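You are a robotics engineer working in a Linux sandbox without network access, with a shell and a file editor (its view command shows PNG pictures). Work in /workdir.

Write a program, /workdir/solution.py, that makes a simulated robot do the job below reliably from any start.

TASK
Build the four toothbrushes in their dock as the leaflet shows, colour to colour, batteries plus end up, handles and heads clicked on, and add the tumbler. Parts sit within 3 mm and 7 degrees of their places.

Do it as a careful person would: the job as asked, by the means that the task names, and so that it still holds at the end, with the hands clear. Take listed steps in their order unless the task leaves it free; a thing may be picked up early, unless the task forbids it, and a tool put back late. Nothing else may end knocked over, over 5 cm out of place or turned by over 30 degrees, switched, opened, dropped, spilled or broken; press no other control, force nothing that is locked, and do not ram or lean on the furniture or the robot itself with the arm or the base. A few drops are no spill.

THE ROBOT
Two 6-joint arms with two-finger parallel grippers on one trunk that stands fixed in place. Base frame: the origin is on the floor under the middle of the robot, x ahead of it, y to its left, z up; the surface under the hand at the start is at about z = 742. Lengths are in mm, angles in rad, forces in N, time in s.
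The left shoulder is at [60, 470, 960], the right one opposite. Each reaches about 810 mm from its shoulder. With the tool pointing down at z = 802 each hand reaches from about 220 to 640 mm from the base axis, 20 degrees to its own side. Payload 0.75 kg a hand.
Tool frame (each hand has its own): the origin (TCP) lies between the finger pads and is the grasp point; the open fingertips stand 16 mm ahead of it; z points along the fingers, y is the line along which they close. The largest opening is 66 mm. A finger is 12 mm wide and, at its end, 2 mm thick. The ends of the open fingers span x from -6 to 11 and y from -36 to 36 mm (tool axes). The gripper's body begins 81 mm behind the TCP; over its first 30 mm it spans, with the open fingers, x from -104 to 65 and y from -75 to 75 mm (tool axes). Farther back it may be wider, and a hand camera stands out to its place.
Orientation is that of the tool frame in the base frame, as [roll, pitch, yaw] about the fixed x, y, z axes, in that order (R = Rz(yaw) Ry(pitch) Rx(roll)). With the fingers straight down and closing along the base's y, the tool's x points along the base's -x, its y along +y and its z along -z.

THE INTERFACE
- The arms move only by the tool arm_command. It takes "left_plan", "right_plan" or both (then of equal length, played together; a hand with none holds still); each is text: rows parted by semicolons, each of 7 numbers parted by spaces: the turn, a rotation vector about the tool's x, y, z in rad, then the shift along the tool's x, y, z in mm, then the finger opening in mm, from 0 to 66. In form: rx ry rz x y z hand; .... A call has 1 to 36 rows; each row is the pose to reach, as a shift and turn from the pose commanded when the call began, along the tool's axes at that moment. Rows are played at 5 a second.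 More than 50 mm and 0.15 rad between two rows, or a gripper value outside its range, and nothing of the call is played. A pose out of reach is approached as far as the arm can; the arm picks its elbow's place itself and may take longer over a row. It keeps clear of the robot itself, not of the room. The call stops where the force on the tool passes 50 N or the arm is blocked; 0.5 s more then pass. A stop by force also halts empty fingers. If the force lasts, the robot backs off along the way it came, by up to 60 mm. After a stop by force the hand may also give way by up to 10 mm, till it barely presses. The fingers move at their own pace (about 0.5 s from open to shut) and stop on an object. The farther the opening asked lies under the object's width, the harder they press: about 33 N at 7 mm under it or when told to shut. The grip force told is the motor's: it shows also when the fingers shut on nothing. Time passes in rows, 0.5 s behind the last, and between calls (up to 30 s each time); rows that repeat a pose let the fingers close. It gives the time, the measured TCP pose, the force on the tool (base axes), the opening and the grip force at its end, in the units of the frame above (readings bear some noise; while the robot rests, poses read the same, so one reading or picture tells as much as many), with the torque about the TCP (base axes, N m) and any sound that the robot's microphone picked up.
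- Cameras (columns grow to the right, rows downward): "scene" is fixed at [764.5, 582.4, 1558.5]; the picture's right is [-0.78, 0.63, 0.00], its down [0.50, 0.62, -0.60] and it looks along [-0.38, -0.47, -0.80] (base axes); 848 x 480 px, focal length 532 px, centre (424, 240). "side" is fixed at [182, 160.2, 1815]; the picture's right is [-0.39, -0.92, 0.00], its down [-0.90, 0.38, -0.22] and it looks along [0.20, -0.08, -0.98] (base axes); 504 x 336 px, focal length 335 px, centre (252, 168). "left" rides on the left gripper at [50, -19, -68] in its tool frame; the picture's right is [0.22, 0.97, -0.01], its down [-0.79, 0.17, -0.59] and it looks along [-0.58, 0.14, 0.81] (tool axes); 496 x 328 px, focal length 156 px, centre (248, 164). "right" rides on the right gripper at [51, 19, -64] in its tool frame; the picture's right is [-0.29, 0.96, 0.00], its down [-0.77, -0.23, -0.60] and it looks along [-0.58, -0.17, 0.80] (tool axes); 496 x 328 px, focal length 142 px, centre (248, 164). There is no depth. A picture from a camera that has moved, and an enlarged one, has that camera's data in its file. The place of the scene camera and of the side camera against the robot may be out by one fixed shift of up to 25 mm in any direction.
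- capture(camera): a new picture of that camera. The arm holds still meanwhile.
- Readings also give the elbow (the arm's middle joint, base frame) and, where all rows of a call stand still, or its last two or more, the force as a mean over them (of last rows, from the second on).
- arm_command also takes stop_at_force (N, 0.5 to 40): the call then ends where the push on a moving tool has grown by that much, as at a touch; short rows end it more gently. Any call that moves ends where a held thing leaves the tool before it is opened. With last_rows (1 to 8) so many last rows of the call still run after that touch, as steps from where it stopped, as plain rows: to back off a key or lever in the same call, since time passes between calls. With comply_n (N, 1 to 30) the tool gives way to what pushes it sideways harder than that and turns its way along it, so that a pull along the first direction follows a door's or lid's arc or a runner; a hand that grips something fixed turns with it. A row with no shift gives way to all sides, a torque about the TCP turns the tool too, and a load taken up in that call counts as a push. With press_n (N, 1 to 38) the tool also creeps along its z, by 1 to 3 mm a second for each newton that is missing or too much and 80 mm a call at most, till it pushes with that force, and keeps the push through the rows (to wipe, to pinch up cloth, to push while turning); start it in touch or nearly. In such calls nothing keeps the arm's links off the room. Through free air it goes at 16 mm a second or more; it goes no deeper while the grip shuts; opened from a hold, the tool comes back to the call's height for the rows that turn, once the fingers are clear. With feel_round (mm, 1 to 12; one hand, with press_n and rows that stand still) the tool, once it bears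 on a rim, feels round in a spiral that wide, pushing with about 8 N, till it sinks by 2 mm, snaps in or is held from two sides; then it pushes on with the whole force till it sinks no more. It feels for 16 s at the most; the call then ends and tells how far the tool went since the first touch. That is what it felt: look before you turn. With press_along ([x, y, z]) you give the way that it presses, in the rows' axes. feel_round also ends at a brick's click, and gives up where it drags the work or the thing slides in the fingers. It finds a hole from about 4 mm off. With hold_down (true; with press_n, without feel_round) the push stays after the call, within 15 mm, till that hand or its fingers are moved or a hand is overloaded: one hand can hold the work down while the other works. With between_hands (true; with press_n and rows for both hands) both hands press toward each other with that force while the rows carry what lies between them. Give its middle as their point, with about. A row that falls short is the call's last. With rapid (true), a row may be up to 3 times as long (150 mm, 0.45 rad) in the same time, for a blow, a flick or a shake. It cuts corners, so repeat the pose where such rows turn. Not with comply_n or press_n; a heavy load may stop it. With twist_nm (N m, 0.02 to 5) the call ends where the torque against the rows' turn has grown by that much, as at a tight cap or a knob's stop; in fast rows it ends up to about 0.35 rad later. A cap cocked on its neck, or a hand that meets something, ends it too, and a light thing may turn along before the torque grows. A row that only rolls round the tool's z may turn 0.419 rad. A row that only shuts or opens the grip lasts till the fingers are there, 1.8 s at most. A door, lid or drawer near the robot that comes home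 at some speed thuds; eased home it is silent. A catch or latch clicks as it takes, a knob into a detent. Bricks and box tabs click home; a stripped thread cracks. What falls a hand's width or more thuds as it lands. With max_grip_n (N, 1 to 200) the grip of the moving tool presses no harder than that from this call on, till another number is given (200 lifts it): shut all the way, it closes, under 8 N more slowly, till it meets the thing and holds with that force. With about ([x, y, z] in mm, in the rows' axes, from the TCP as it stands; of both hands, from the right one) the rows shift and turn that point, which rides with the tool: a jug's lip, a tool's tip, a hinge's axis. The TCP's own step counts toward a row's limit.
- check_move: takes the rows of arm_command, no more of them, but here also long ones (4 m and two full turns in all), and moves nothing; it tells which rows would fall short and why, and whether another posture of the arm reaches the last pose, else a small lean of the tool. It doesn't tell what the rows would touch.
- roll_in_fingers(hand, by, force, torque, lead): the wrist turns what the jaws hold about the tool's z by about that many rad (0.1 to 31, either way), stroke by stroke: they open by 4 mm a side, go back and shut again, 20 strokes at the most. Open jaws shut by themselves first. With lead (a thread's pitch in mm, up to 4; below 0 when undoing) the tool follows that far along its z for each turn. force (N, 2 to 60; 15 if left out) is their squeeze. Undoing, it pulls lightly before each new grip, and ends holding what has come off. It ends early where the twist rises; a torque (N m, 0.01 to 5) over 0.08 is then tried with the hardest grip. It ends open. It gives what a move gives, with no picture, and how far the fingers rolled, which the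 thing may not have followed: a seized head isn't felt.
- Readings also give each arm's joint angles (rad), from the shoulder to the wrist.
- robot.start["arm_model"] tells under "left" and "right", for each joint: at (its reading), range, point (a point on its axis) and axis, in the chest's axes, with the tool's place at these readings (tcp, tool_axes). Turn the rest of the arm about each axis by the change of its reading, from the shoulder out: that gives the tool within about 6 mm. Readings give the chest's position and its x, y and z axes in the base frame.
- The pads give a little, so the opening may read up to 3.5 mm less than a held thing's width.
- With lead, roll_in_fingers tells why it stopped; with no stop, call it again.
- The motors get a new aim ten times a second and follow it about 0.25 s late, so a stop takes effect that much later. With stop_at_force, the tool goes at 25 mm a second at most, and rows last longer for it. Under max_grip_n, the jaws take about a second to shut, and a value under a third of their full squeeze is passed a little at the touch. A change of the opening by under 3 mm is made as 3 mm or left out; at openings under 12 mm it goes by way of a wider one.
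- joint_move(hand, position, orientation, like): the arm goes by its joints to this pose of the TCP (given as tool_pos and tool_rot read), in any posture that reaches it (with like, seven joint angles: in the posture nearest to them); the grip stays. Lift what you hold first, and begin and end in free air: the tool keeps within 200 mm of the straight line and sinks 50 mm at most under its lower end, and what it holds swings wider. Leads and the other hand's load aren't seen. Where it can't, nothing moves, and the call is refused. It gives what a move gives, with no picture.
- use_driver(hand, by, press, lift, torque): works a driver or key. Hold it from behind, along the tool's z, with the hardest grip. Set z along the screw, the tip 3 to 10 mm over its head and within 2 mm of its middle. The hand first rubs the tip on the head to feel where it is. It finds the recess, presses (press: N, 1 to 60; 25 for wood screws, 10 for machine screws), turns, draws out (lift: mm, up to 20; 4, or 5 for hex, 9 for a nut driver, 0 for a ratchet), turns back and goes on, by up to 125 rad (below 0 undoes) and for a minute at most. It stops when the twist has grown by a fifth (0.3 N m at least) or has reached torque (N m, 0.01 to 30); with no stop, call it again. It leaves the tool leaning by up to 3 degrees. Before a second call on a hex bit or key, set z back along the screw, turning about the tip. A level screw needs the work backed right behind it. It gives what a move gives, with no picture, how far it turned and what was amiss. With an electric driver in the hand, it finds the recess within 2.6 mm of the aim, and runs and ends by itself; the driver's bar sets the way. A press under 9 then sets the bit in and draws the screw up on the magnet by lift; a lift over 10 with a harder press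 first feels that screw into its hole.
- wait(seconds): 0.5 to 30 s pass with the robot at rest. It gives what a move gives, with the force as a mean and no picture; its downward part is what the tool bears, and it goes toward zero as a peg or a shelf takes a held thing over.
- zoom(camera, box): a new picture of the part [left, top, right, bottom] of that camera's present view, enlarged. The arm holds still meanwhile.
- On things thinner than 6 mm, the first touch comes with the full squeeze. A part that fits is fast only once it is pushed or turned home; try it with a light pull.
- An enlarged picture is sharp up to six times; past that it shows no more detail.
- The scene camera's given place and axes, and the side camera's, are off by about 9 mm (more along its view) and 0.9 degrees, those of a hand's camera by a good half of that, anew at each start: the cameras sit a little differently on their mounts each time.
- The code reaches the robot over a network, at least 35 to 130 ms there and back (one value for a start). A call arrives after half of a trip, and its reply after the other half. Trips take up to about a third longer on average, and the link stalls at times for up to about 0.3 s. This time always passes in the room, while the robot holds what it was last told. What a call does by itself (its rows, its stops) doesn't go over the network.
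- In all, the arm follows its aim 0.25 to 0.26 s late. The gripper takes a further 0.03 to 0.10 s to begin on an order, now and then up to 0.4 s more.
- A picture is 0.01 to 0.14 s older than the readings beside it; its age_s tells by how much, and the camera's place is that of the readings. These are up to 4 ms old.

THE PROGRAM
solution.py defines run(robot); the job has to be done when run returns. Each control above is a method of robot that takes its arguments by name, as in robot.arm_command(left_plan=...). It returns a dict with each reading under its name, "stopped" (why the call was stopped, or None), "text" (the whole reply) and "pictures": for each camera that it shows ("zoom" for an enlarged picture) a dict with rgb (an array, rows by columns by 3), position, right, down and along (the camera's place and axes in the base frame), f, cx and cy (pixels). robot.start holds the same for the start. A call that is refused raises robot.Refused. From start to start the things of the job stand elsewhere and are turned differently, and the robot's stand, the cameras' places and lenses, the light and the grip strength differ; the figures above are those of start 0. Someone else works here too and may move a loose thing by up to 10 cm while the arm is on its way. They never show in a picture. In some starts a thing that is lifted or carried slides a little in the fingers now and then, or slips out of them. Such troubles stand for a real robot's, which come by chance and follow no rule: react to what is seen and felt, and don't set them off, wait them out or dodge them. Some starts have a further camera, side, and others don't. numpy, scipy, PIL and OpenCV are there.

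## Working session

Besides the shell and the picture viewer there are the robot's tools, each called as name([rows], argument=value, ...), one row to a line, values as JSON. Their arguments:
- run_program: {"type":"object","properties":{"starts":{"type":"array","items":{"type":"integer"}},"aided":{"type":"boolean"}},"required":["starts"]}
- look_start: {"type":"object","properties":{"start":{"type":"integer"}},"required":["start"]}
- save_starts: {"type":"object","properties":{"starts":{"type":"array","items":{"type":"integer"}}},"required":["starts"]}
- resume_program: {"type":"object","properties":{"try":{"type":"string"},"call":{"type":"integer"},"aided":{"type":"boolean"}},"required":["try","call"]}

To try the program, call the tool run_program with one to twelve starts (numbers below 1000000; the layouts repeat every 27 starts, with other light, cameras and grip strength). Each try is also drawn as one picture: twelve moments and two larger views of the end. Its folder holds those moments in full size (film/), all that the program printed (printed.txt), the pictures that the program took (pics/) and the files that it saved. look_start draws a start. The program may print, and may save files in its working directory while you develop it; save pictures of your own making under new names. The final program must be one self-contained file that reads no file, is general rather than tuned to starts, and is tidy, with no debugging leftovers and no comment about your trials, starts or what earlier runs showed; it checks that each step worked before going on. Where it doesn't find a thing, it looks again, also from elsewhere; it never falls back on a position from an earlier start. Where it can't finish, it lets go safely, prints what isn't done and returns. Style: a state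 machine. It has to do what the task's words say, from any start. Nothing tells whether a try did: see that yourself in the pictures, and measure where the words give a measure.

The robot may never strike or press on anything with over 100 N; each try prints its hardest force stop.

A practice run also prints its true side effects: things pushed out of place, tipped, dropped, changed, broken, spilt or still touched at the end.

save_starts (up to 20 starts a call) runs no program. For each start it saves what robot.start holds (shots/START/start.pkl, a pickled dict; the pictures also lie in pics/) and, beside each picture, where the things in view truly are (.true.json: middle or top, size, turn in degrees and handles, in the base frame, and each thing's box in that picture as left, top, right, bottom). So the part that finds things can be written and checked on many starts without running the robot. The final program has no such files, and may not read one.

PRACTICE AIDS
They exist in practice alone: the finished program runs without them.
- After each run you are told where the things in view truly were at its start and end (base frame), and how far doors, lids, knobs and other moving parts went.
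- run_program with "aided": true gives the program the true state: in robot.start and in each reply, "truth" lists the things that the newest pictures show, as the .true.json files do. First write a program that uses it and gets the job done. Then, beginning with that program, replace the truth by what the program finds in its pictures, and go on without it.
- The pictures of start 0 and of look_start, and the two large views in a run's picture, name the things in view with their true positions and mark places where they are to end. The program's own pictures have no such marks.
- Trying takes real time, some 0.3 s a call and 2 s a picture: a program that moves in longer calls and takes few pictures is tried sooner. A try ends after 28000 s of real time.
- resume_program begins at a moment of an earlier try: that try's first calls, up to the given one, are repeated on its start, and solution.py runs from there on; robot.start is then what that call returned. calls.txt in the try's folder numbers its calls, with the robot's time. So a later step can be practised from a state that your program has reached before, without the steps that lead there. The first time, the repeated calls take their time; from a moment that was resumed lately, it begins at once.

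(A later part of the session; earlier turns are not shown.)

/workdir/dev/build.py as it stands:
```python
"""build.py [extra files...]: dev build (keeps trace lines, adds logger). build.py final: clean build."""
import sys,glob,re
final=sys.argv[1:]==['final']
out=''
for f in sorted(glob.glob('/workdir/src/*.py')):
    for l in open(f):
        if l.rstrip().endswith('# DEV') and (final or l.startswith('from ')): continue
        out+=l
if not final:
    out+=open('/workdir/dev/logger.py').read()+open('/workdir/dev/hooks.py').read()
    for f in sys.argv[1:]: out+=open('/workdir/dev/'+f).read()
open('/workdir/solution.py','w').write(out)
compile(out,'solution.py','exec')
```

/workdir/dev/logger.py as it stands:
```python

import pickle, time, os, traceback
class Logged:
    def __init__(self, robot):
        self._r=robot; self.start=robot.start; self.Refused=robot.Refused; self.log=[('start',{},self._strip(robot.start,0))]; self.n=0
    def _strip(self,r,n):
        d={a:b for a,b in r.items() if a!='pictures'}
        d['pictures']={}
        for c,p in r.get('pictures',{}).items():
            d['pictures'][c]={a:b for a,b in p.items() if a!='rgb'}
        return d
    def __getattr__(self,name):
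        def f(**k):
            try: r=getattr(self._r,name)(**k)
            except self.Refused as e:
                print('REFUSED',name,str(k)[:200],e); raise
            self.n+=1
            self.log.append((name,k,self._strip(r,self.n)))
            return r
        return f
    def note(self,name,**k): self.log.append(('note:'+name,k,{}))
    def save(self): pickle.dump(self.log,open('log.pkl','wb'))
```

run_program(starts=[50,51,52,53,68,69,70,72,73,74,75,76])

```text
start 50: the program ran to its end; ended at 1115 s after 772 calls; force stops 0; side effects: none; picture: runs/039_start50/film.png
truly, at the start (base frame, mm): toothbrush dock middle [399.0, 80.0, 766.0], turned -93.0 degrees; orange battery barrel middle [236.0, 187.0, 771.0], turned 89.0 degrees; battery middle [522.0, 199.0, 774.0], turned 155.0 degrees; green battery barrel middle [345.0, 393.0, 771.0], turned -175.0 degrees; battery middle [233.0, 122.0, 774.0], turned -137.0 degrees; purple battery barrel middle [547.0, 447.0, 771.0], turned 93.0 degrees; battery middle [409.0, 316.0, 774.0], turned -85.0 degrees; blue battery barrel middle [554.0, 507.0, 771.0], turned 38.0 degrees; battery middle [288.0, 199.0, 774.0], turned -177.0 degrees; rinsing tumbler middle [538.0, 108.0, 786.0], turned 135.0 degrees; orange motor handle middle [348.0, -366.0, 761.0], turned -52.0 degrees; orange brush head middle [212.0, -219.0, 797.0], turned -102.0 degrees; green motor handle middle [464.0, -333.0, 761.0], turned 95.0 degrees; green brush head middle [240.0, -311.0, 797.0], turned -106.0 degrees; purple motor handle middle [466.0, -194.0, 761.0], turned -152.0 degrees; purple brush head middle [237.0, -260.0, 797.0], turned -79.0 degrees
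truly, at the end (base frame, mm): toothbrush dock middle [399.0, 80.0, 766.0], turned -93.0 degrees; orange battery barrel middle [405.0, 186.0, 786.0], turned -162.0 degrees; green battery barrel middle [402.0, 136.0, 786.0], turned -122.0 degrees; purple battery barrel middle [399.0, 86.0, 786.0], turned 21.0 degrees; battery middle [405.0, 186.0, 797.0], turned -125.0 degrees; blue battery barrel middle [396.0, 35.0, 786.0], turned -71.0 degrees; rinsing tumbler middle [393.0, -23.0, 801.0], turned -127.0 degrees; orange motor handle middle [405.0, 186.0, 846.0], turned -134.0 degrees; orange brush head middle [403.0, 186.0, 910.0], turned -94.0 degrees; green motor handle middle [402.0, 136.0, 846.0], turned -149.0 degrees; green brush head middle [400.0, 136.0, 910.0], turned -95.0 degrees; purple motor handle middle [399.0, 86.0, 846.0], turned -83.0 degrees; purple brush head middle [397.0, 86.0, 910.0], turned -92.0 degrees; blue motor handle middle [396.0, 35.0, 846.0], turned 165.0 degrees; blue brush head middle [395.0, 35.0, 910.0], turned -94.0 degrees; battery block middle [487.0, 378.0, 759.0], turned -92.0 degrees
Setback: the tumbler is no longer where it was
All four toothbrushes and the tumbler are in the dock.

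start 51: the program ran to its end; ended at 1229 s after 823 calls; force stops 0; side effects: none; picture: runs/039_start51/film.png
truly, at the start (base frame, mm): toothbrush dock middle [466.0, 92.0, 762.0], turned -90.0 degrees; orange battery barrel middle [565.0, 155.0, 767.0], turned -46.0 degrees; battery middle [657.0, 439.0, 770.0], turned -169.0 degrees; green battery barrel middle [601.0, 335.0, 767.0], turned 172.0 degrees; battery middle [493.0, 354.0, 770.0], turned 13.0 degrees; purple battery barrel middle [363.0, 238.0, 767.0], turned -88.0 degrees; battery middle [655.0, 478.0, 770.0], turned 68.0 degrees; blue battery barrel middle [333.0, 313.0, 767.0], turned -125.0 degrees; battery middle [504.0, 424.0, 770.0], turned 77.0 degrees; rinsing tumbler middle [557.0, 93.0, 782.0], turned -21.0 degrees; orange motor handle middle [560.0, -203.0, 757.0], turned 71.0 degrees; orange brush head middle [292.0, -173.0, 792.0], turned -99.0 degrees; green motor handle middle [605.0, -390.0, 757.0], turned 5.0 degrees; green brush head middle [285.0, -297.0, 792.0], turned -131.0 degrees; purple motor handle middle [413.0, -150.0, 757.0], turned 77.0 degrees; purple brush head middle [281.0, -253.0, 792.0], turned -122.0 degrees
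truly, at the end (base frame, mm): toothbrush dock middle [465.0, 92.0, 762.0], turned -90.0 degrees; orange battery barrel middle [464.0, 197.0, 782.0], turned -53.0 degrees; battery middle [466.0, 147.0, 793.0], turned 71.0 degrees; green battery barrel middle [465.0, 148.0, 782.0], turned 126.0 degrees; purple battery barrel middle [465.0, 98.0, 782.0], turned -154.0 degrees; battery middle [464.0, 197.0, 793.0], turned 24.0 degrees; blue battery barrel middle [466.0, 48.0, 782.0], turned 120.0 degrees; rinsing tumbler middle [466.0, -10.0, 797.0], turned 105.0 degrees; orange motor handle middle [464.0, 197.0, 841.0], turned -102.0 degrees; orange brush head middle [463.0, 197.0, 904.0], turned -91.0 degrees; green motor handle middle [465.0, 148.0, 841.0], turned -146.0 degrees; green brush head middle [463.0, 148.0, 904.0], turned -91.0 degrees; purple motor handle middle [465.0, 98.0, 841.0], turned -153.0 degrees; purple brush head middle [464.0, 98.0, 904.0], turned -90.0 degrees; blue motor handle middle [466.0, 48.0, 841.0], turned -105.0 degrees; blue brush head middle [464.0, 49.0, 904.0], turned -92.0 degrees
All four toothbrushes and the tumbler are in the dock.

start 52: the program ran to its end; ended at 1207 s after 920 calls; force stops 0; side effects: none; picture: runs/039_start52/film.png
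truly, at the start (base frame, mm): toothbrush dock middle [409.0, -126.0, 750.0], turned -98.0 degrees; orange battery barrel middle [414.0, 278.0, 756.0], turned 116.0 degrees; battery middle [354.0, 318.0, 759.0], turned 50.0 degrees; green battery barrel middle [533.0, 39.0, 756.0], turned 25.0 degrees; battery middle [541.0, 267.0, 759.0], turned 88.0 degrees; purple battery barrel middle [642.0, 97.0, 756.0], turned 88.0 degrees; battery middle [507.0, 134.0, 759.0], turned -108.0 degrees; blue battery barrel middle [334.0, 91.0, 756.0], turned -137.0 degrees; battery middle [399.0, 128.0, 759.0], turned -157.0 degrees; rinsing tumbler middle [604.0, -91.0, 772.0], turned 33.0 degrees; orange motor handle middle [591.0, -360.0, 745.0], turned 153.0 degrees; orange brush head middle [261.0, -337.0, 783.0], turned -91.0 degrees; green motor handle middle [518.0, -162.0, 745.0], turned 66.0 degrees; green brush head middle [231.0, -432.0, 783.0], turned -110.0 degrees; purple motor handle middle [520.0, -469.0, 745.0], turned 35.0 degrees; purple brush head middle [256.0, -394.0, 783.0], turned -86.0 degrees
truly, at the end (base frame, mm): toothbrush dock middle [410.0, -127.0, 750.0], turned -98.0 degrees; orange battery barrel middle [425.0, -14.0, 772.0], turned 152.0 degrees; battery middle [403.0, -174.0, 784.0], turned 149.0 degrees; green battery barrel middle [418.0, -67.0, 772.0], turned -59.0 degrees; purple battery barrel middle [410.0, -121.0, 772.0], turned 78.0 degrees; battery middle [418.0, -67.0, 784.0], turned -92.0 degrees; blue battery barrel middle [404.0, -174.0, 772.0], turned -113.0 degrees; battery middle [424.0, -14.0, 784.0], turned -119.0 degrees; rinsing tumbler middle [395.0, -237.0, 788.0], turned 98.0 degrees; orange motor handle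 middle [425.0, -14.0, 837.0], turned -175.0 degrees; orange brush head middle [423.0, -13.0, 905.0], turned -96.0 degrees; green motor handle middle [418.0, -67.0, 837.0], turned 169.0 degrees; green brush head middle [416.0, -67.0, 905.0], turned -96.0 degrees; purple motor handle middle [410.0, -121.0, 837.0], turned 153.0 degrees; purple brush head middle [409.0, -121.0, 905.0], turned -98.0 degrees; blue motor handle middle [404.0, -174.0, 837.0], turned -12.0 degrees
Setback: the purple barrel is no longer where it was
Setback: the purple barrel is not seen where it was
Setback: the green head does not go in
All four toothbrushes and the tumbler are in the dock.

start 53: the program ran to its end; ended at 1012 s after 748 calls; force stops 0; side effects: none; picture: runs/039_start53/film.png
truly, at the start (base frame, mm): toothbrush dock middle [439.0, -121.0, 751.0], turned -22.0 degrees; orange battery barrel middle [464.0, 118.0, 756.0], turned -114.0 degrees; battery middle [583.0, 220.0, 759.0], turned 75.0 degrees; green battery barrel middle [452.0, 6.0, 756.0], turned 117.0 degrees; battery middle [547.0, 89.0, 759.0], turned 82.0 degrees; purple battery barrel middle [413.0, 221.0, 756.0], turned -98.0 degrees; battery middle [599.0, 158.0, 759.0], turned 140.0 degrees; blue battery barrel middle [588.0, 451.0, 756.0], turned 99.0 degrees; battery middle [307.0, 340.0, 759.0], turned -7.0 degrees; rinsing tumbler middle [600.0, -40.0, 771.0], turned -69.0 degrees; orange motor handle middle [360.0, -491.0, 746.0], turned -160.0 degrees; orange brush head middle [286.0, -238.0, 781.0], turned -93.0 degrees; green motor handle middle [482.0, -385.0, 746.0], turned 145.0 degrees; green brush head middle [267.0, -311.0, 781.0], turned -81.0 degrees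; purple motor handle middle [534.0, -270.0, 746.0], turned 78.0 degrees; purple brush head middle [284.0, -284.0, 781.0], turned -102.0 degrees
truly, at the end (base frame, mm): toothbrush dock middle [439.0, -121.0, 751.0], turned -22.0 degrees; orange battery barrel middle [340.0, -82.0, 771.0], turned -81.0 degrees; battery middle [387.0, -101.0, 782.0], turned 5.0 degrees; green battery barrel middle [387.0, -101.0, 771.0], turned 68.0 degrees; battery middle [479.0, -138.0, 782.0], turned 15.0 degrees; purple battery barrel middle [433.0, -119.0, 771.0], turned 157.0 degrees; battery middle [433.0, -119.0, 782.0], turned 142.0 degrees; blue battery barrel middle [480.0, -138.0, 771.0], turned 15.0 degrees; battery middle [340.0, -83.0, 782.0], turned -160.0 degrees; rinsing tumbler middle [535.0, -159.0, 786.0], turned -44.0 degrees; orange motor handle middle [340.0, -82.0, 831.0], turned 162.0 degrees; orange brush head middle [340.0, -84.0, 895.0], turned -22.0 degrees; green motor handle middle [387.0, -101.0, 831.0], turned 155.0 degrees; green brush head middle [386.0, -103.0, 894.0], turned -21.0 degrees; purple motor handle middle [433.0, -119.0, 831.0], turned -160.0 degrees; purple brush head middle [432.0, -121.0, 894.0], turned -21.0 degrees
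All four toothbrushes and the tumbler are in the dock.

start 68: the program ran to its end; ended at 1229 s after 796 calls; force stops 0; side effects: none; picture: runs/039_start68/film.png
truly, at the start (base frame, mm): toothbrush dock middle [348.0, 173.0, 754.0], turned -79.0 degrees; orange battery barrel middle [184.0, 615.0, 759.0], turned -153.0 degrees; battery middle [388.0, 659.0, 762.0], turned -108.0 degrees; green battery barrel middle [571.0, 230.0, 759.0], turned -96.0 degrees; battery middle [282.0, 126.0, 762.0], turned -177.0 degrees; purple battery barrel middle [318.0, 560.0, 759.0], turned -32.0 degrees; battery middle [234.0, 199.0, 762.0], turned -139.0 degrees; blue battery barrel middle [492.0, 191.0, 759.0], turned -61.0 degrees; battery middle [369.0, 364.0, 762.0], turned 178.0 degrees; rinsing tumbler middle [444.0, 244.0, 775.0], turned -77.0 degrees; orange motor handle middle [489.0, -27.0, 748.0], turned -100.0 degrees; orange brush head middle [267.0, -100.0, 785.0], turned -66.0 degrees; green motor handle middle [454.0, -252.0, 748.0], turned 164.0 degrees; green brush head middle [263.0, -70.0, 785.0], turned -61.0 degrees; purple motor handle middle [385.0, -57.0, 748.0], turned -3.0 degrees; purple brush head middle [249.0, 8.0, 785.0], turned -40.0 degrees
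truly, at the end (base frame, mm): toothbrush dock middle [348.0, 173.0, 754.0], turned -79.0 degrees; orange battery barrel middle [326.0, 284.0, 776.0], turned -123.0 degrees; green battery barrel middle [337.0, 232.0, 776.0], turned 162.0 degrees; battery middle [359.0, 125.0, 787.0], turned -118.0 degrees; purple battery barrel middle [347.0, 179.0, 776.0], turned 98.0 degrees; battery middle [347.0, 179.0, 787.0], turned -56.0 degrees; blue battery barrel middle [358.0, 125.0, 776.0], turned 124.0 degrees; battery middle [338.0, 231.0, 787.0], turned 150.0 degrees; rinsing tumbler middle [370.0, 64.0, 792.0], turned 67.0 degrees; orange motor handle middle [326.0, 284.0, 840.0], turned 40.0 degrees; orange brush head middle [324.0, 284.0, 909.0], turned -81.0 degrees; green motor handle middle [337.0, 232.0, 840.0], turned -112.0 degrees; green brush head middle [335.0, 231.0, 909.0], turned -78.0 degrees; purple motor handle middle [347.0, 179.0, 840.0], turned -166.0 degrees; purple brush head middle [345.0, 178.0, 909.0], turned -79.0 degrees; blue motor handle middle [358.0, 125.0, 840.0], turned -149.0 degrees
All four toothbrushes and the tumbler are in the dock.

start 69: the program ran to its end; ended at 1255 s after 790 calls; force stops 0; side effects: none; picture: runs/039_start69/film.png
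truly, at the start (base frame, mm): toothbrush dock middle [404.0, 73.0, 763.0], turned -108.0 degrees; orange battery barrel middle [642.0, 462.0, 768.0], turned -2.0 degrees; battery middle [660.0, 414.0, 771.0], turned -120.0 degrees; green battery barrel middle [626.0, 250.0, 768.0], turned 59.0 degrees; battery middle [396.0, 547.0, 771.0], turned -154.0 degrees; purple battery barrel middle [395.0, 343.0, 768.0], turned -75.0 degrees; battery middle [261.0, 154.0, 771.0], turned 93.0 degrees; blue battery barrel middle [670.0, 316.0, 768.0], turned -35.0 degrees; battery middle [550.0, 97.0, 771.0], turned 27.0 degrees; rinsing tumbler middle [562.0, 13.0, 784.0], turned 148.0 degrees; orange motor handle middle [676.0, -262.0, 757.0], turned -89.0 degrees; orange brush head middle [314.0, -290.0, 794.0], turned -84.0 degrees; green motor handle middle [398.0, -446.0, 757.0], turned -168.0 degrees; green brush head middle [304.0, -189.0, 794.0], turned -84.0 degrees; purple motor handle middle [431.0, -317.0, 757.0], turned 50.0 degrees; purple brush head middle [309.0, -240.0, 794.0], turned -84.0 degrees
truly, at the end (base frame, mm): toothbrush dock middle [403.0, 74.0, 763.0], turned -108.0 degrees; orange battery barrel middle [438.0, 181.0, 784.0], turned -40.0 degrees; green battery barrel middle [422.0, 131.0, 784.0], turned -29.0 degrees; purple battery barrel middle [405.0, 79.0, 784.0], turned -168.0 degrees; rinsing tumbler middle [369.0, -30.0, 800.0], turned -139.0 degrees; orange motor handle middle [439.0, 181.0, 848.0], turned 39.0 degrees; orange brush head middle [437.0, 181.0, 916.0], turned -109.0 degrees; green motor handle middle [422.0, 131.0, 848.0], turned -150.0 degrees; green brush head middle [420.0, 131.0, 916.0], turned -110.0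 degrees; purple motor handle middle [405.0, 79.0, 848.0], turned -97.0 degrees; blue motor handle middle [389.0, 29.0, 848.0], turned -60.0 degrees; battery block middle [556.0, 371.0, 756.0], turned -98.0 degrees; peg board middle [308.0, -216.0, 758.0], turned -84.0 degrees
All four toothbrushes and the tumbler are in the dock.

start 70: the program ran to its end; ended at 1258 s after 804 calls; force stops 0; side effects: none; picture: runs/039_start70/film.png
truly, at the start (base frame, mm): toothbrush dock middle [436.0, 35.0, 756.0], turned -93.0 degrees; orange battery barrel middle [356.0, 54.0, 761.0], turned 164.0 degrees; battery middle [562.0, 149.0, 764.0], turned 4.0 degrees; green battery barrel middle [630.0, 88.0, 761.0], turned -113.0 degrees; battery middle [556.0, 407.0, 764.0], turned -41.0 degrees; purple battery barrel middle [603.0, 25.0, 761.0], turned 76.0 degrees; battery middle [354.0, 240.0, 764.0], turned 175.0 degrees; blue battery barrel middle [623.0, 179.0, 761.0], turned 173.0 degrees; battery middle [467.0, 399.0, 764.0], turned -6.0 degrees; rinsing tumbler middle [528.0, -105.0, 776.0], turned -13.0 degrees; orange motor handle middle [544.0, -284.0, 751.0], turned -27.0 degrees; orange brush head middle [241.0, -381.0, 786.0], turned -109.0 degrees; green motor handle middle [375.0, -175.0, 751.0], turned -129.0 degrees; green brush head middle [253.0, -258.0, 786.0], turned -87.0 degrees; purple motor handle middle [556.0, 18.0, 751.0], turned -13.0 degrees; purple brush head middle [259.0, -303.0, 786.0], turned -125.0 degrees
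truly, at the end (base frame, mm): toothbrush dock middle [436.0, 35.0, 756.0], turned -93.0 degrees; orange battery barrel middle [442.0, 142.0, 777.0], turned 148.0 degrees; battery middle [440.0, 91.0, 787.0], turned -18.0 degrees; green battery barrel middle [439.0, 91.0, 777.0], turned 124.0 degrees; battery middle [434.0, -9.0, 787.0], turned -38.0 degrees; purple battery barrel middle [436.0, 42.0, 777.0], turned -5.0 degrees; battery middle [443.0, 142.0, 787.0], turned 169.0 degrees; blue battery barrel middle [434.0, -9.0, 777.0], turned 152.0 degrees; battery middle [437.0, 42.0, 787.0], turned 2.0 degrees; rinsing tumbler middle [430.0, -68.0, 792.0], turned -4.0 degrees; orange motor handle middle [442.0, 142.0, 837.0], turned 90.0 degrees; orange brush head middle [440.0, 142.0, 901.0], turned -95.0 degrees; green motor handle middle [439.0, 91.0, 837.0], turned -157.0 degrees; green brush head middle [438.0, 91.0, 901.0], turned -94.0 degrees; purple motor handle middle [436.0, 42.0, 837.0], turned -135.0 degrees; purple brush head middle [435.0, 42.0, 901.0], turned -94.0 degrees
All four toothbrushes and the tumbler are in the dock.

start 72: the program ran to its end; ended at 1168 s after 810 calls; force stops 0; side effects: none; picture: runs/039_start72/film.png
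truly, at the start (base frame, mm): toothbrush dock middle [400.0, -54.0, 749.0], turned -103.0 degrees; orange battery barrel middle [510.0, 3.0, 754.0], turned 151.0 degrees; battery middle [620.0, 151.0, 757.0], turned -91.0 degrees; green battery barrel middle [612.0, 392.0, 754.0], turned -131.0 degrees; battery middle [497.0, 268.0, 757.0], turned 13.0 degrees; purple battery barrel middle [662.0, 193.0, 754.0], turned -82.0 degrees; battery middle [347.0, 358.0, 757.0], turned -173.0 degrees; blue battery barrel middle [474.0, 393.0, 754.0], turned -146.0 degrees; battery middle [495.0, -57.0, 757.0], turned -6.0 degrees; rinsing tumbler middle [484.0, -117.0, 769.0], turned 51.0 degrees; orange motor handle middle [428.0, -528.0, 745.0], turned -23.0 degrees; orange brush head middle [294.0, -410.0, 779.0], turned -139.0 degrees; green motor handle middle [444.0, -403.0, 745.0], turned -160.0 degrees; green brush head middle [328.0, -377.0, 779.0], turned -129.0 degrees; purple motor handle middle [572.0, 56.0, 745.0], turned 174.0 degrees; purple brush head middle [314.0, -339.0, 779.0], turned -88.0 degrees
truly, at the end (base frame, mm): toothbrush dock middle [400.0, -53.0, 749.0], turned -103.0 degrees; orange battery barrel middle [423.0, 47.0, 769.0], turned 122.0 degrees; battery middle [401.0, -48.0, 779.0], turned -142.0 degrees; green battery barrel middle [412.0, 0.0, 769.0], turned -161.0 degrees; battery middle [391.0, -96.0, 779.0], turned -151.0 degrees; purple battery barrel middle [401.0, -48.0, 769.0], turned -127.0 degrees; battery middle [423.0, 48.0, 779.0], turned 40.0 degrees; blue battery barrel middle [391.0, -95.0, 769.0], turned 118.0 degrees; battery middle [412.0, 0.0, 779.0], turned 2.0 degrees; rinsing tumbler middle [378.0,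 -152.0, 784.0], turned 76.0 degrees; orange motor handle middle [423.0, 47.0, 827.0], turned 179.0 degrees; orange brush head middle [421.0, 47.0, 889.0], turned -103.0 degrees; green motor handle middle [412.0, 0.0, 827.0], turned -180.0 degrees; green brush head middle [410.0, 0.0, 889.0], turned -102.0 degrees; purple motor handle middle [401.0, -48.0, 827.0], turned 138.0 degrees; purple brush head middle [400.0, -47.0, 889.0], turned -103.0 degrees
All four toothbrushes and the tumbler are in the dock.

start 73: the program ran to its end; ended at 1274 s after 924 calls; force stops 0; side effects: none; picture: runs/039_start73/film.png
truly, at the start (base frame, mm): toothbrush dock middle [399.0, -65.0, 764.0], turned -88.0 degrees; orange battery barrel middle [309.0, -162.0, 768.0], turned 75.0 degrees; battery middle [317.0, 218.0, 771.0], turned 29.0 degrees; green battery barrel middle [402.0, 350.0, 768.0], turned 20.0 degrees; battery middle [514.0, 54.0, 771.0], turned -39.0 degrees; purple battery barrel middle [238.0, 253.0, 768.0], turned -147.0 degrees; battery middle [525.0, 169.0, 771.0], turned 117.0 degrees; blue battery barrel middle [349.0, 317.0, 768.0], turned -138.0 degrees; battery middle [369.0, 404.0, 771.0], turned 100.0 degrees; rinsing tumbler middle [485.0, -17.0, 783.0], turned 163.0 degrees; orange motor handle middle [387.0, -402.0, 759.0], turned -13.0 degrees; orange brush head middle [247.0, -395.0, 794.0], turned -97.0 degrees; green motor handle middle [695.0, -357.0, 759.0], turned -120.0 degrees; green brush head middle [262.0, -442.0, 794.0], turned -49.0 degrees; purple motor handle middle [407.0, -523.0, 759.0], turned 142.0 degrees; purple brush head middle [235.0, -337.0, 794.0], turned -86.0 degrees
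truly, at the end (base frame, mm): toothbrush dock middle [399.0, -65.0, 764.0], turned -88.0 degrees; orange battery barrel middle [396.0, 39.0, 783.0], turned -178.0 degrees; battery middle [397.0, -11.0, 794.0], turned -60.0 degrees; green battery barrel middle [397.0, -10.0, 783.0], turned -100.0 degrees; battery middle [399.0, -60.0, 794.0], turned -50.0 degrees; purple battery barrel middle [399.0, -60.0, 783.0], turned -41.0 degrees; battery middle [401.0, -108.0, 794.0], turned 150.0 degrees; blue battery barrel middle [400.0, -108.0, 783.0], turned 112.0 degrees; battery middle [396.0, 39.0, 794.0], turned 75.0 degrees; rinsing tumbler middle [403.0, -165.0, 798.0], turned -180.0 degrees; orange motor handle middle [396.0, 39.0, 842.0], turned -167.0 degrees; orange brush head middle [394.0, 39.0, 904.0], turned -87.0 degrees; green motor handle middle [397.0, -10.0, 842.0], turned -157.0 degrees; green brush head middle [396.0, -10.0, 904.0], turned -88.0 degrees; purple motor handle middle [399.0, -60.0, 842.0], turned 165.0 degrees; purple brush head middle [397.0, -60.0, 904.0], turned -88.0 degrees
Setback: the right arm stopped: stopped in row 10 (right hand): the held thing left the tool; the commanded pose is now the measured one
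Setback: the green head does not go in
Setback: the green head does not go in
All four toothbrushes and the tumbler are in the dock.

start 74: the program ran to its end; ended at 1061 s after 736 calls; force stops 0; side effects: none; picture: runs/039_start74/film.png
truly, at the start (base frame, mm): toothbrush dock middle [311.0, 51.0, 751.0], turned 85.0 degrees; orange battery barrel middle [250.0, 305.0, 756.0], turned 0.0 degrees; battery middle [536.0, 61.0, 760.0], turned -99.0 degrees; green battery barrel middle [459.0, 70.0, 756.0], turned -15.0 degrees; battery middle [495.0, 182.0, 760.0], turned -94.0 degrees; purple battery barrel middle [266.0, 511.0, 756.0], turned 33.0 degrees; battery middle [447.0, 163.0, 760.0], turned -113.0 degrees; blue battery barrel middle [553.0, 258.0, 756.0], turned -165.0 degrees; battery middle [323.0, 287.0, 760.0], turned -95.0 degrees; rinsing tumbler middle [586.0, -38.0, 773.0], turned 101.0 degrees; orange motor handle middle [432.0, -291.0, 745.0], turned 15.0 degrees; orange brush head middle [353.0, -247.0, 782.0], turned -120.0 degrees; green motor handle middle [514.0, -326.0, 745.0], turned 50.0 degrees; green brush head middle [349.0, -180.0, 782.0], turned -103.0 degrees; purple motor handle middle [447.0, -11.0, 745.0], turned 75.0 degrees; purple brush head middle [328.0, -295.0, 782.0], turned -95.0 degrees
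truly, at the end (base frame, mm): toothbrush dock middle [311.0, 51.0, 751.0], turned 85.0 degrees; orange battery barrel middle [301.0, -65.0, 773.0], turned 94.0 degrees; battery middle [306.0, -10.0, 785.0], turned -153.0 degrees; green battery barrel middle [306.0, -10.0, 773.0], turned -34.0 degrees; battery middle [315.0, 99.0, 785.0], turned -149.0 degrees; purple battery barrel middle [310.0, 44.0, 773.0], turned 177.0 degrees; battery middle [310.0, 44.0, 785.0], turned -133.0 degrees; blue battery barrel middle [315.0, 99.0, 773.0], turned 137.0 degrees; battery middle [301.0, -65.0, 785.0], turned 154.0 degrees; rinsing tumbler middle [322.0, 164.0, 790.0], turned 23.0 degrees; orange motor handle middle [301.0, -65.0, 838.0], turned -18.0 degrees; orange brush head middle [303.0, -65.0, 908.0], turned 86.0 degrees; green motor handle middle [306.0, -10.0, 838.0], turned -32.0 degrees; green brush head middle [308.0, -10.0, 908.0], turned 83.0 degrees; purple motor handle middle [310.0, 44.0, 838.0], turned -24.0 degrees; purple brush head middle [312.0, 44.0, 908.0], turned 84.0 degrees
Setback: the green head has come off
All four toothbrushes and the tumbler are in the dock.

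start 75: the program ran to its end; ended at 1274 s after 829 calls; force stops 0; side effects: none; picture: runs/039_start75/film.png
truly, at the start (base frame, mm): toothbrush dock middle [429.0, 54.0, 756.0], turned -101.0 degrees; orange battery barrel middle [621.0, 351.0, 761.0], turned 35.0 degrees; battery middle [281.0, 464.0, 765.0], turned 176.0 degrees; green battery barrel middle [588.0, 448.0, 761.0], turned -42.0 degrees; battery middle [527.0, 578.0, 765.0], turned 86.0 degrees; purple battery barrel middle [453.0, 370.0, 761.0], turned -23.0 degrees; battery middle [414.0, 512.0, 765.0], turned -111.0 degrees; blue battery barrel middle [510.0, 221.0, 761.0], turned 3.0 degrees; battery middle [601.0, 85.0, 765.0], turned 105.0 degrees; rinsing tumbler middle [360.0, 353.0, 777.0], turned -85.0 degrees; orange motor handle middle [532.0, -219.0, 751.0], turned -154.0 degrees; orange brush head middle [217.0, -169.0, 788.0], turned -75.0 degrees; green motor handle middle [327.0, -430.0, 751.0], turned 68.0 degrees; green brush head middle [249.0, -248.0, 788.0], turned -79.0 degrees; purple motor handle middle [480.0, -379.0, 751.0], turned -74.0 degrees; purple brush head middle [256.0, -296.0, 788.0], turned -89.0 degrees
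truly, at the end (base frame, mm): toothbrush dock middle [429.0, 54.0, 756.0], turned -101.0 degrees; orange battery barrel middle [450.0, 162.0, 777.0], turned -36.0 degrees; green battery barrel middle [439.0, 111.0, 777.0], turned -110.0 degrees; battery middle [439.0, 112.0, 789.0], turned 37.0 degrees; purple battery barrel middle [430.0, 60.0, 777.0], turned -171.0 degrees; battery middle [431.0, 60.0, 789.0], turned 142.0 degrees; blue battery barrel middle [420.0, 10.0, 777.0], turned -76.0 degrees; battery middle [420.0, 10.0, 789.0], turned 163.0 degrees; rinsing tumbler middle [409.0, -51.0, 793.0], turned 41.0 degrees; orange motor handle middle [450.0, 162.0, 839.0], turned -142.0 degrees; orange brush head middle [448.0, 162.0, 905.0], turned -102.0 degrees; green motor handle middle [439.0, 111.0, 839.0], turned 90.0 degrees; green brush head middle [438.0, 112.0, 905.0], turned -101.0 degrees; purple motor handle middle [430.0, 60.0, 839.0], turned -171.0 degrees; purple brush head middle [429.0, 60.0, 906.0], turned -99.0 degrees; blue motor handle middle [420.0, 10.0, 839.0], turned -75.0 degrees
Setback: the tumbler is not seen where it was
All four toothbrushes and the tumbler are in the dock.

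start 76: the program ran to its end; ended at 1330 s after 893 calls; force stops 0; side effects: none; picture: runs/039_start76/film.png
truly, at the start (base frame, mm): toothbrush dock middle [438.0, 24.0, 754.0], turned -20.0 degrees; orange battery barrel middle [569.0, 186.0, 759.0], turned -177.0 degrees; battery middle [376.0, 200.0, 761.0], turned -49.0 degrees; green battery barrel middle [567.0, 399.0, 759.0], turned 106.0 degrees; battery middle [322.0, 329.0, 761.0], turned -148.0 degrees; purple battery barrel middle [292.0, 161.0, 759.0], turned -51.0 degrees; battery middle [279.0, 316.0, 761.0], turned 71.0 degrees; blue battery barrel middle [272.0, 414.0, 759.0], turned -148.0 degrees; battery middle [412.0, -132.0, 761.0], turned 2.0 degrees; rinsing tumbler middle [493.0, 126.0, 773.0], turned 136.0 degrees; orange motor handle middle [483.0, -496.0, 749.0], turned 132.0 degrees; orange brush head middle [302.0, -283.0, 783.0], turned -91.0 degrees; green motor handle middle [415.0, -312.0, 749.0], turned 100.0 degrees; green brush head middle [320.0, -236.0, 783.0], turned -123.0 degrees; purple motor handle middle [654.0, -346.0, 749.0], turned -110.0 degrees; purple brush head middle [319.0, -135.0, 783.0], turned -90.0 degrees
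truly, at the end (base frame, mm): toothbrush dock middle [437.0, 26.0, 754.0], turned -20.0 degrees; orange battery barrel middle [341.0, 60.0, 773.0], turned 175.0 degrees; green battery barrel middle [387.0, 44.0, 773.0], turned 51.0 degrees; battery middle [387.0, 43.0, 784.0], turned -70.0 degrees; purple battery barrel middle [432.0, 28.0, 773.0], turned 19.0 degrees; battery middle [341.0, 60.0, 784.0], turned -48.0 degrees; blue battery barrel middle [478.0, 12.0, 773.0], turned -76.0 degrees; rinsing tumbler middle [531.0, -7.0, 788.0], turned -54.0 degrees; orange motor handle middle [341.0, 60.0, 831.0], turned -146.0 degrees; orange brush head middle [340.0, 58.0, 892.0], turned -19.0 degrees; green motor handle middle [387.0, 44.0, 831.0], turned -76.0 degrees; green brush head middle [386.0, 42.0, 892.0], turned -22.0 degrees; purple motor handle middle [432.0, 28.0, 831.0], turned -150.0 degrees; purple brush head middle [431.0, 26.0, 893.0], turned -20.0 degrees; blue motor handle middle [478.0, 12.0, 831.0], turned -86.0 degrees; blue brush head middle [477.0, 10.0, 892.0], turned -21.0 degrees
Setback: the orange head is not seen where it was
Setback: the dock does not look as it did
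All four toothbrushes and the tumbler are in the dock.
```

```bash
cd /workdir/dev && cat ends.py && python ends.py 039
```

```text
"""ends.py run-prefix: last review views (dock as seen for the blue head, and the blue head itself)"""
from common import *
ims=[]
for d in sorted(glob.glob(f'/workdir/runs/{sys.argv[1]}_*'),key=lambda d:int(d.split('start')[1])):
    F=sorted(glob.glob(d+'/pics/*.png'),key=lambda f:int(os.path.basename(f).split('_')[0]))
    for k in (-10,-9):
        im=cv2.resize(cv2.imread(F[k]),(330,218),interpolation=cv2.INTER_AREA); cv2.putText(im,d.split('start')[1],(5,20),0,.7,(255,255,255),2); ims.append(im)
grid(ims,6,'../v/a.png')
```

View /workdir/v/a.png

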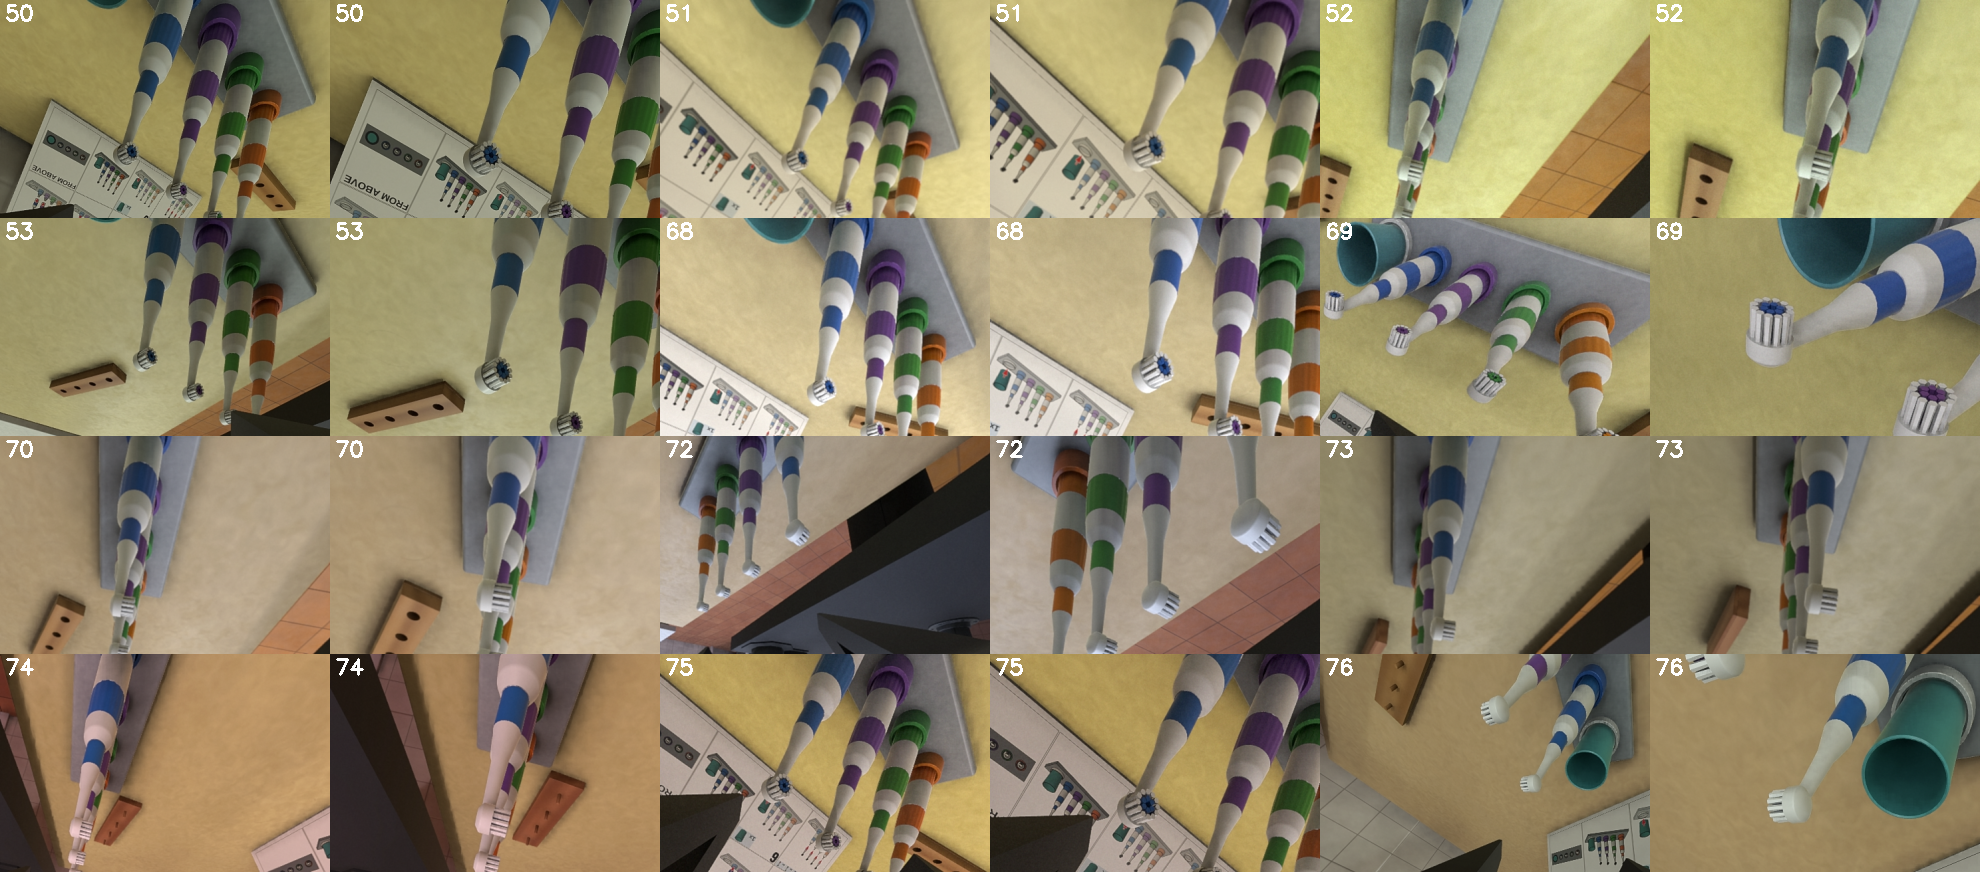

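```bash
cd /workdir && python dev/build.py && cat dev/show3.py dev/show.py; grep -h "does not go in\|come off" runs/03[3-9]_*/printed.txt | sort | uniq -c
```

```text
"""show3.py run from to [step]: thumbnails from a final-build run"""
from common import *
P={int(os.path.basename(f).split('_')[0])-1:f for f in glob.glob('/workdir/runs/%s/pics/*.png'%sys.argv[1])}
ims=[]
for n in sorted(k for k in P if int(sys.argv[2])<=k<=int(sys.argv[3]))[::int((sys.argv+[1])[4])]:
    im=cv2.resize(cv2.imread(P[n]),(165,109),interpolation=cv2.INTER_AREA); cv2.putText(im,str(n),(2,12),0,.45,(255,255,255),1); ims.append(im)
grid(ims,10,'../v/a.png'); print(len(ims),max(P))
"""show.py run n n n: pictures by call number"""
from common import *
def pics(log):
    out={}; c=0
    for n,k,r in log[1:]:
        if n.startswith('note'): continue
        c+=1
        for p in r['pictures'].values(): out[c]=p
    return out
if __name__=='__main__':
    ims=[]
    for a in sys.argv[1:]:
        if 'start' in a: P=pics(load(a)); continue
        n=min(k for k in P if k>=int(a)); im=cv2.imread(P[n]['file']); cv2.putText(im,str(n),(5,20),0,.7,(255,255,255),2); ims.append(im)
    grid(ims,min(4,len(ims)),'../v/a.png')
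      3 Setback: the green head does not go in
      1 Setback: the green head has come off
      1 Setback: the orange head has come off
```

run_program(starts=[52,73,74], aided=true)

```text
start 52: the program ran to its end; ended at 1169 s after 866 calls; force stops 0; side effects: none; picture: runs/040_start52/film.png
truly, at the start (base frame, mm): toothbrush dock middle [409.0, -126.0, 750.0], turned -98.0 degrees; orange battery barrel middle [414.0, 278.0, 756.0], turned 116.0 degrees; battery middle [354.0, 318.0, 759.0], turned 50.0 degrees; green battery barrel middle [533.0, 39.0, 756.0], turned 25.0 degrees; battery middle [541.0, 267.0, 759.0], turned 88.0 degrees; purple battery barrel middle [642.0, 97.0, 756.0], turned 88.0 degrees; battery middle [507.0, 134.0, 759.0], turned -108.0 degrees; blue battery barrel middle [334.0, 91.0, 756.0], turned -137.0 degrees; battery middle [399.0, 128.0, 759.0], turned -157.0 degrees; rinsing tumbler middle [604.0, -91.0, 772.0], turned 33.0 degrees; orange motor handle middle [591.0, -360.0, 745.0], turned 153.0 degrees; orange brush head middle [261.0, -337.0, 783.0], turned -91.0 degrees; green motor handle middle [518.0, -162.0, 745.0], turned 66.0 degrees; green brush head middle [231.0, -432.0, 783.0], turned -110.0 degrees; purple motor handle middle [520.0, -469.0, 745.0], turned 35.0 degrees; purple brush head middle [256.0, -394.0, 783.0], turned -86.0 degrees
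truly, at the end (base frame, mm): toothbrush dock middle [410.0, -126.0, 750.0], turned -98.0 degrees; orange battery barrel middle [425.0, -13.0, 772.0], turned 167.0 degrees; battery middle [404.0, -173.0, 784.0], turned 154.0 degrees; green battery barrel middle [418.0, -66.0, 772.0], turned -23.0 degrees; purple battery barrel middle [411.0, -120.0, 772.0], turned 19.0 degrees; battery middle [417.0, -66.0, 784.0], turned -82.0 degrees; blue battery barrel middle [404.0, -173.0, 772.0], turned -101.0 degrees; battery middle [424.0, -13.0, 784.0], turned -107.0 degrees; rinsing tumbler middle [395.0, -236.0, 788.0], turned 68.0 degrees; orange motor handle middle [425.0, -13.0, 837.0], turned -175.0 degrees; orange brush head middle [423.0, -12.0, 905.0], turned -95.0 degrees; green motor handle middle [418.0, -66.0, 837.0], turned 167.0 degrees; green brush head middle [416.0, -66.0, 905.0], turned -96.0 degrees; purple motor handle middle [411.0, -120.0, 837.0], turned 155.0 degrees; purple brush head middle [409.0, -120.0, 905.0], turned -98.0 degrees; blue motor handle middle [404.0, -173.0, 837.0], turned -13.0 degrees
Setback: the green head does not go in
All four toothbrushes and the tumbler are in the dock.

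start 73: the program ran to its end; ended at 1100 s after 770 calls; force stops 0; side effects: none; picture: runs/040_start73/film.png
truly, at the start (base frame, mm): toothbrush dock middle [399.0, -65.0, 764.0], turned -88.0 degrees; orange battery barrel middle [309.0, -162.0, 768.0], turned 75.0 degrees; battery middle [317.0, 218.0, 771.0], turned 29.0 degrees; green battery barrel middle [402.0, 350.0, 768.0], turned 20.0 degrees; battery middle [514.0, 54.0, 771.0], turned -39.0 degrees; purple battery barrel middle [238.0, 253.0, 768.0], turned -147.0 degrees; battery middle [525.0, 169.0, 771.0], turned 117.0 degrees; blue battery barrel middle [349.0, 317.0, 768.0], turned -138.0 degrees; battery middle [369.0, 404.0, 771.0], turned 100.0 degrees; rinsing tumbler middle [485.0, -17.0, 783.0], turned 163.0 degrees; orange motor handle middle [387.0, -402.0, 759.0], turned -13.0 degrees; orange brush head middle [247.0, -395.0, 794.0], turned -97.0 degrees; green motor handle middle [695.0, -357.0, 759.0], turned -120.0 degrees; green brush head middle [262.0, -442.0, 794.0], turned -49.0 degrees; purple motor handle middle [407.0, -523.0, 759.0], turned 142.0 degrees; purple brush head middle [235.0, -337.0, 794.0], turned -86.0 degrees
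truly, at the end (base frame, mm): toothbrush dock middle [399.0, -65.0, 764.0], turned -88.0 degrees; orange battery barrel middle [396.0, 38.0, 783.0], turned -171.0 degrees; battery middle [398.0, -10.0, 794.0], turned 81.0 degrees; green battery barrel middle [398.0, -10.0, 783.0], turned 45.0 degrees; battery middle [401.0, -108.0, 794.0], turned -33.0 degrees; purple battery barrel middle [399.0, -59.0, 783.0], turned -41.0 degrees; battery middle [399.0, -59.0, 794.0], turned 128.0 degrees; blue battery barrel middle [401.0, -107.0, 783.0], turned 37.0 degrees; battery middle [395.0, 38.0, 794.0], turned 55.0 degrees; rinsing tumbler middle [404.0, -165.0, 798.0], turned -176.0 degrees; orange motor handle middle [396.0, 38.0, 842.0], turned -175.0 degrees; orange brush head middle [394.0, 38.0, 904.0], turned -87.0 degrees; green motor handle middle [398.0, -10.0, 842.0], turned -174.0 degrees; green brush head middle [396.0, -10.0, 904.0], turned -86.0 degrees; purple motor handle middle [399.0, -59.0, 842.0], turned 164.0 degrees; purple brush head middle [397.0, -59.0, 904.0], turned -88.0 degrees
All four toothbrushes and the tumbler are in the dock.

start 74: the program ran to its end; ended at 1144 s after 777 calls; force stops 0; side effects: none; picture: runs/040_start74/film.png
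truly, at the start (base frame, mm): toothbrush dock middle [311.0, 51.0, 751.0], turned 85.0 degrees; orange battery barrel middle [250.0, 305.0, 756.0], turned 0.0 degrees; battery middle [536.0, 61.0, 760.0], turned -99.0 degrees; green battery barrel middle [459.0, 70.0, 756.0], turned -15.0 degrees; battery middle [495.0, 182.0, 760.0], turned -94.0 degrees; purple battery barrel middle [266.0, 511.0, 756.0], turned 33.0 degrees; battery middle [447.0, 163.0, 760.0], turned -113.0 degrees; blue battery barrel middle [553.0, 258.0, 756.0], turned -165.0 degrees; battery middle [323.0, 287.0, 760.0], turned -95.0 degrees; rinsing tumbler middle [586.0, -38.0, 773.0], turned 101.0 degrees; orange motor handle middle [432.0, -291.0, 745.0], turned 15.0 degrees; orange brush head middle [353.0, -247.0, 782.0], turned -120.0 degrees; green motor handle middle [514.0, -326.0, 745.0], turned 50.0 degrees; green brush head middle [349.0, -180.0, 782.0], turned -103.0 degrees; purple motor handle middle [447.0, -11.0, 745.0], turned 75.0 degrees; purple brush head middle [328.0, -295.0, 782.0], turned -95.0 degrees
truly, at the end (base frame, mm): toothbrush dock middle [311.0, 51.0, 751.0], turned 85.0 degrees; orange battery barrel middle [301.0, -65.0, 773.0], turned 95.0 degrees; battery middle [306.0, -11.0, 785.0], turned -150.0 degrees; green battery barrel middle [306.0, -11.0, 773.0], turned -58.0 degrees; battery middle [311.0, 44.0, 785.0], turned -115.0 degrees; purple battery barrel middle [311.0, 44.0, 773.0], turned -164.0 degrees; battery middle [315.0, 99.0, 785.0], turned -139.0 degrees; blue battery barrel middle [315.0, 99.0, 773.0], turned 132.0 degrees; battery middle [301.0, -65.0, 785.0], turned 146.0 degrees; rinsing tumbler middle [321.0, 163.0,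 790.0], turned 50.0 degrees; orange motor handle middle [301.0, -65.0, 838.0], turned -17.0 degrees; orange brush head middle [304.0, -65.0, 908.0], turned 86.0 degrees; green motor handle middle [306.0, -11.0, 838.0], turned -32.0 degrees; green brush head middle [308.0, -11.0, 908.0], turned 85.0 degrees; purple motor handle middle [311.0, 44.0, 838.0], turned -24.0 degrees; purple brush head middle [313.0, 44.0, 908.0], turned 84.0 degrees
Setback: the purple barrel is no longer where it was
Setback: the purple barrel is not seen where it was
Setback: the tumbler does not sit in the fingers as it should
Setback: the tumbler does not sit in the fingers as it should
Setback: the tumbler does not sit in the fingers as it should
Setback: the tumbler does not sit in the fingers as it should
Setback: the tumbler does not sit in the fingers as it should
All four toothbrushes and the tumbler are in the dock.
```

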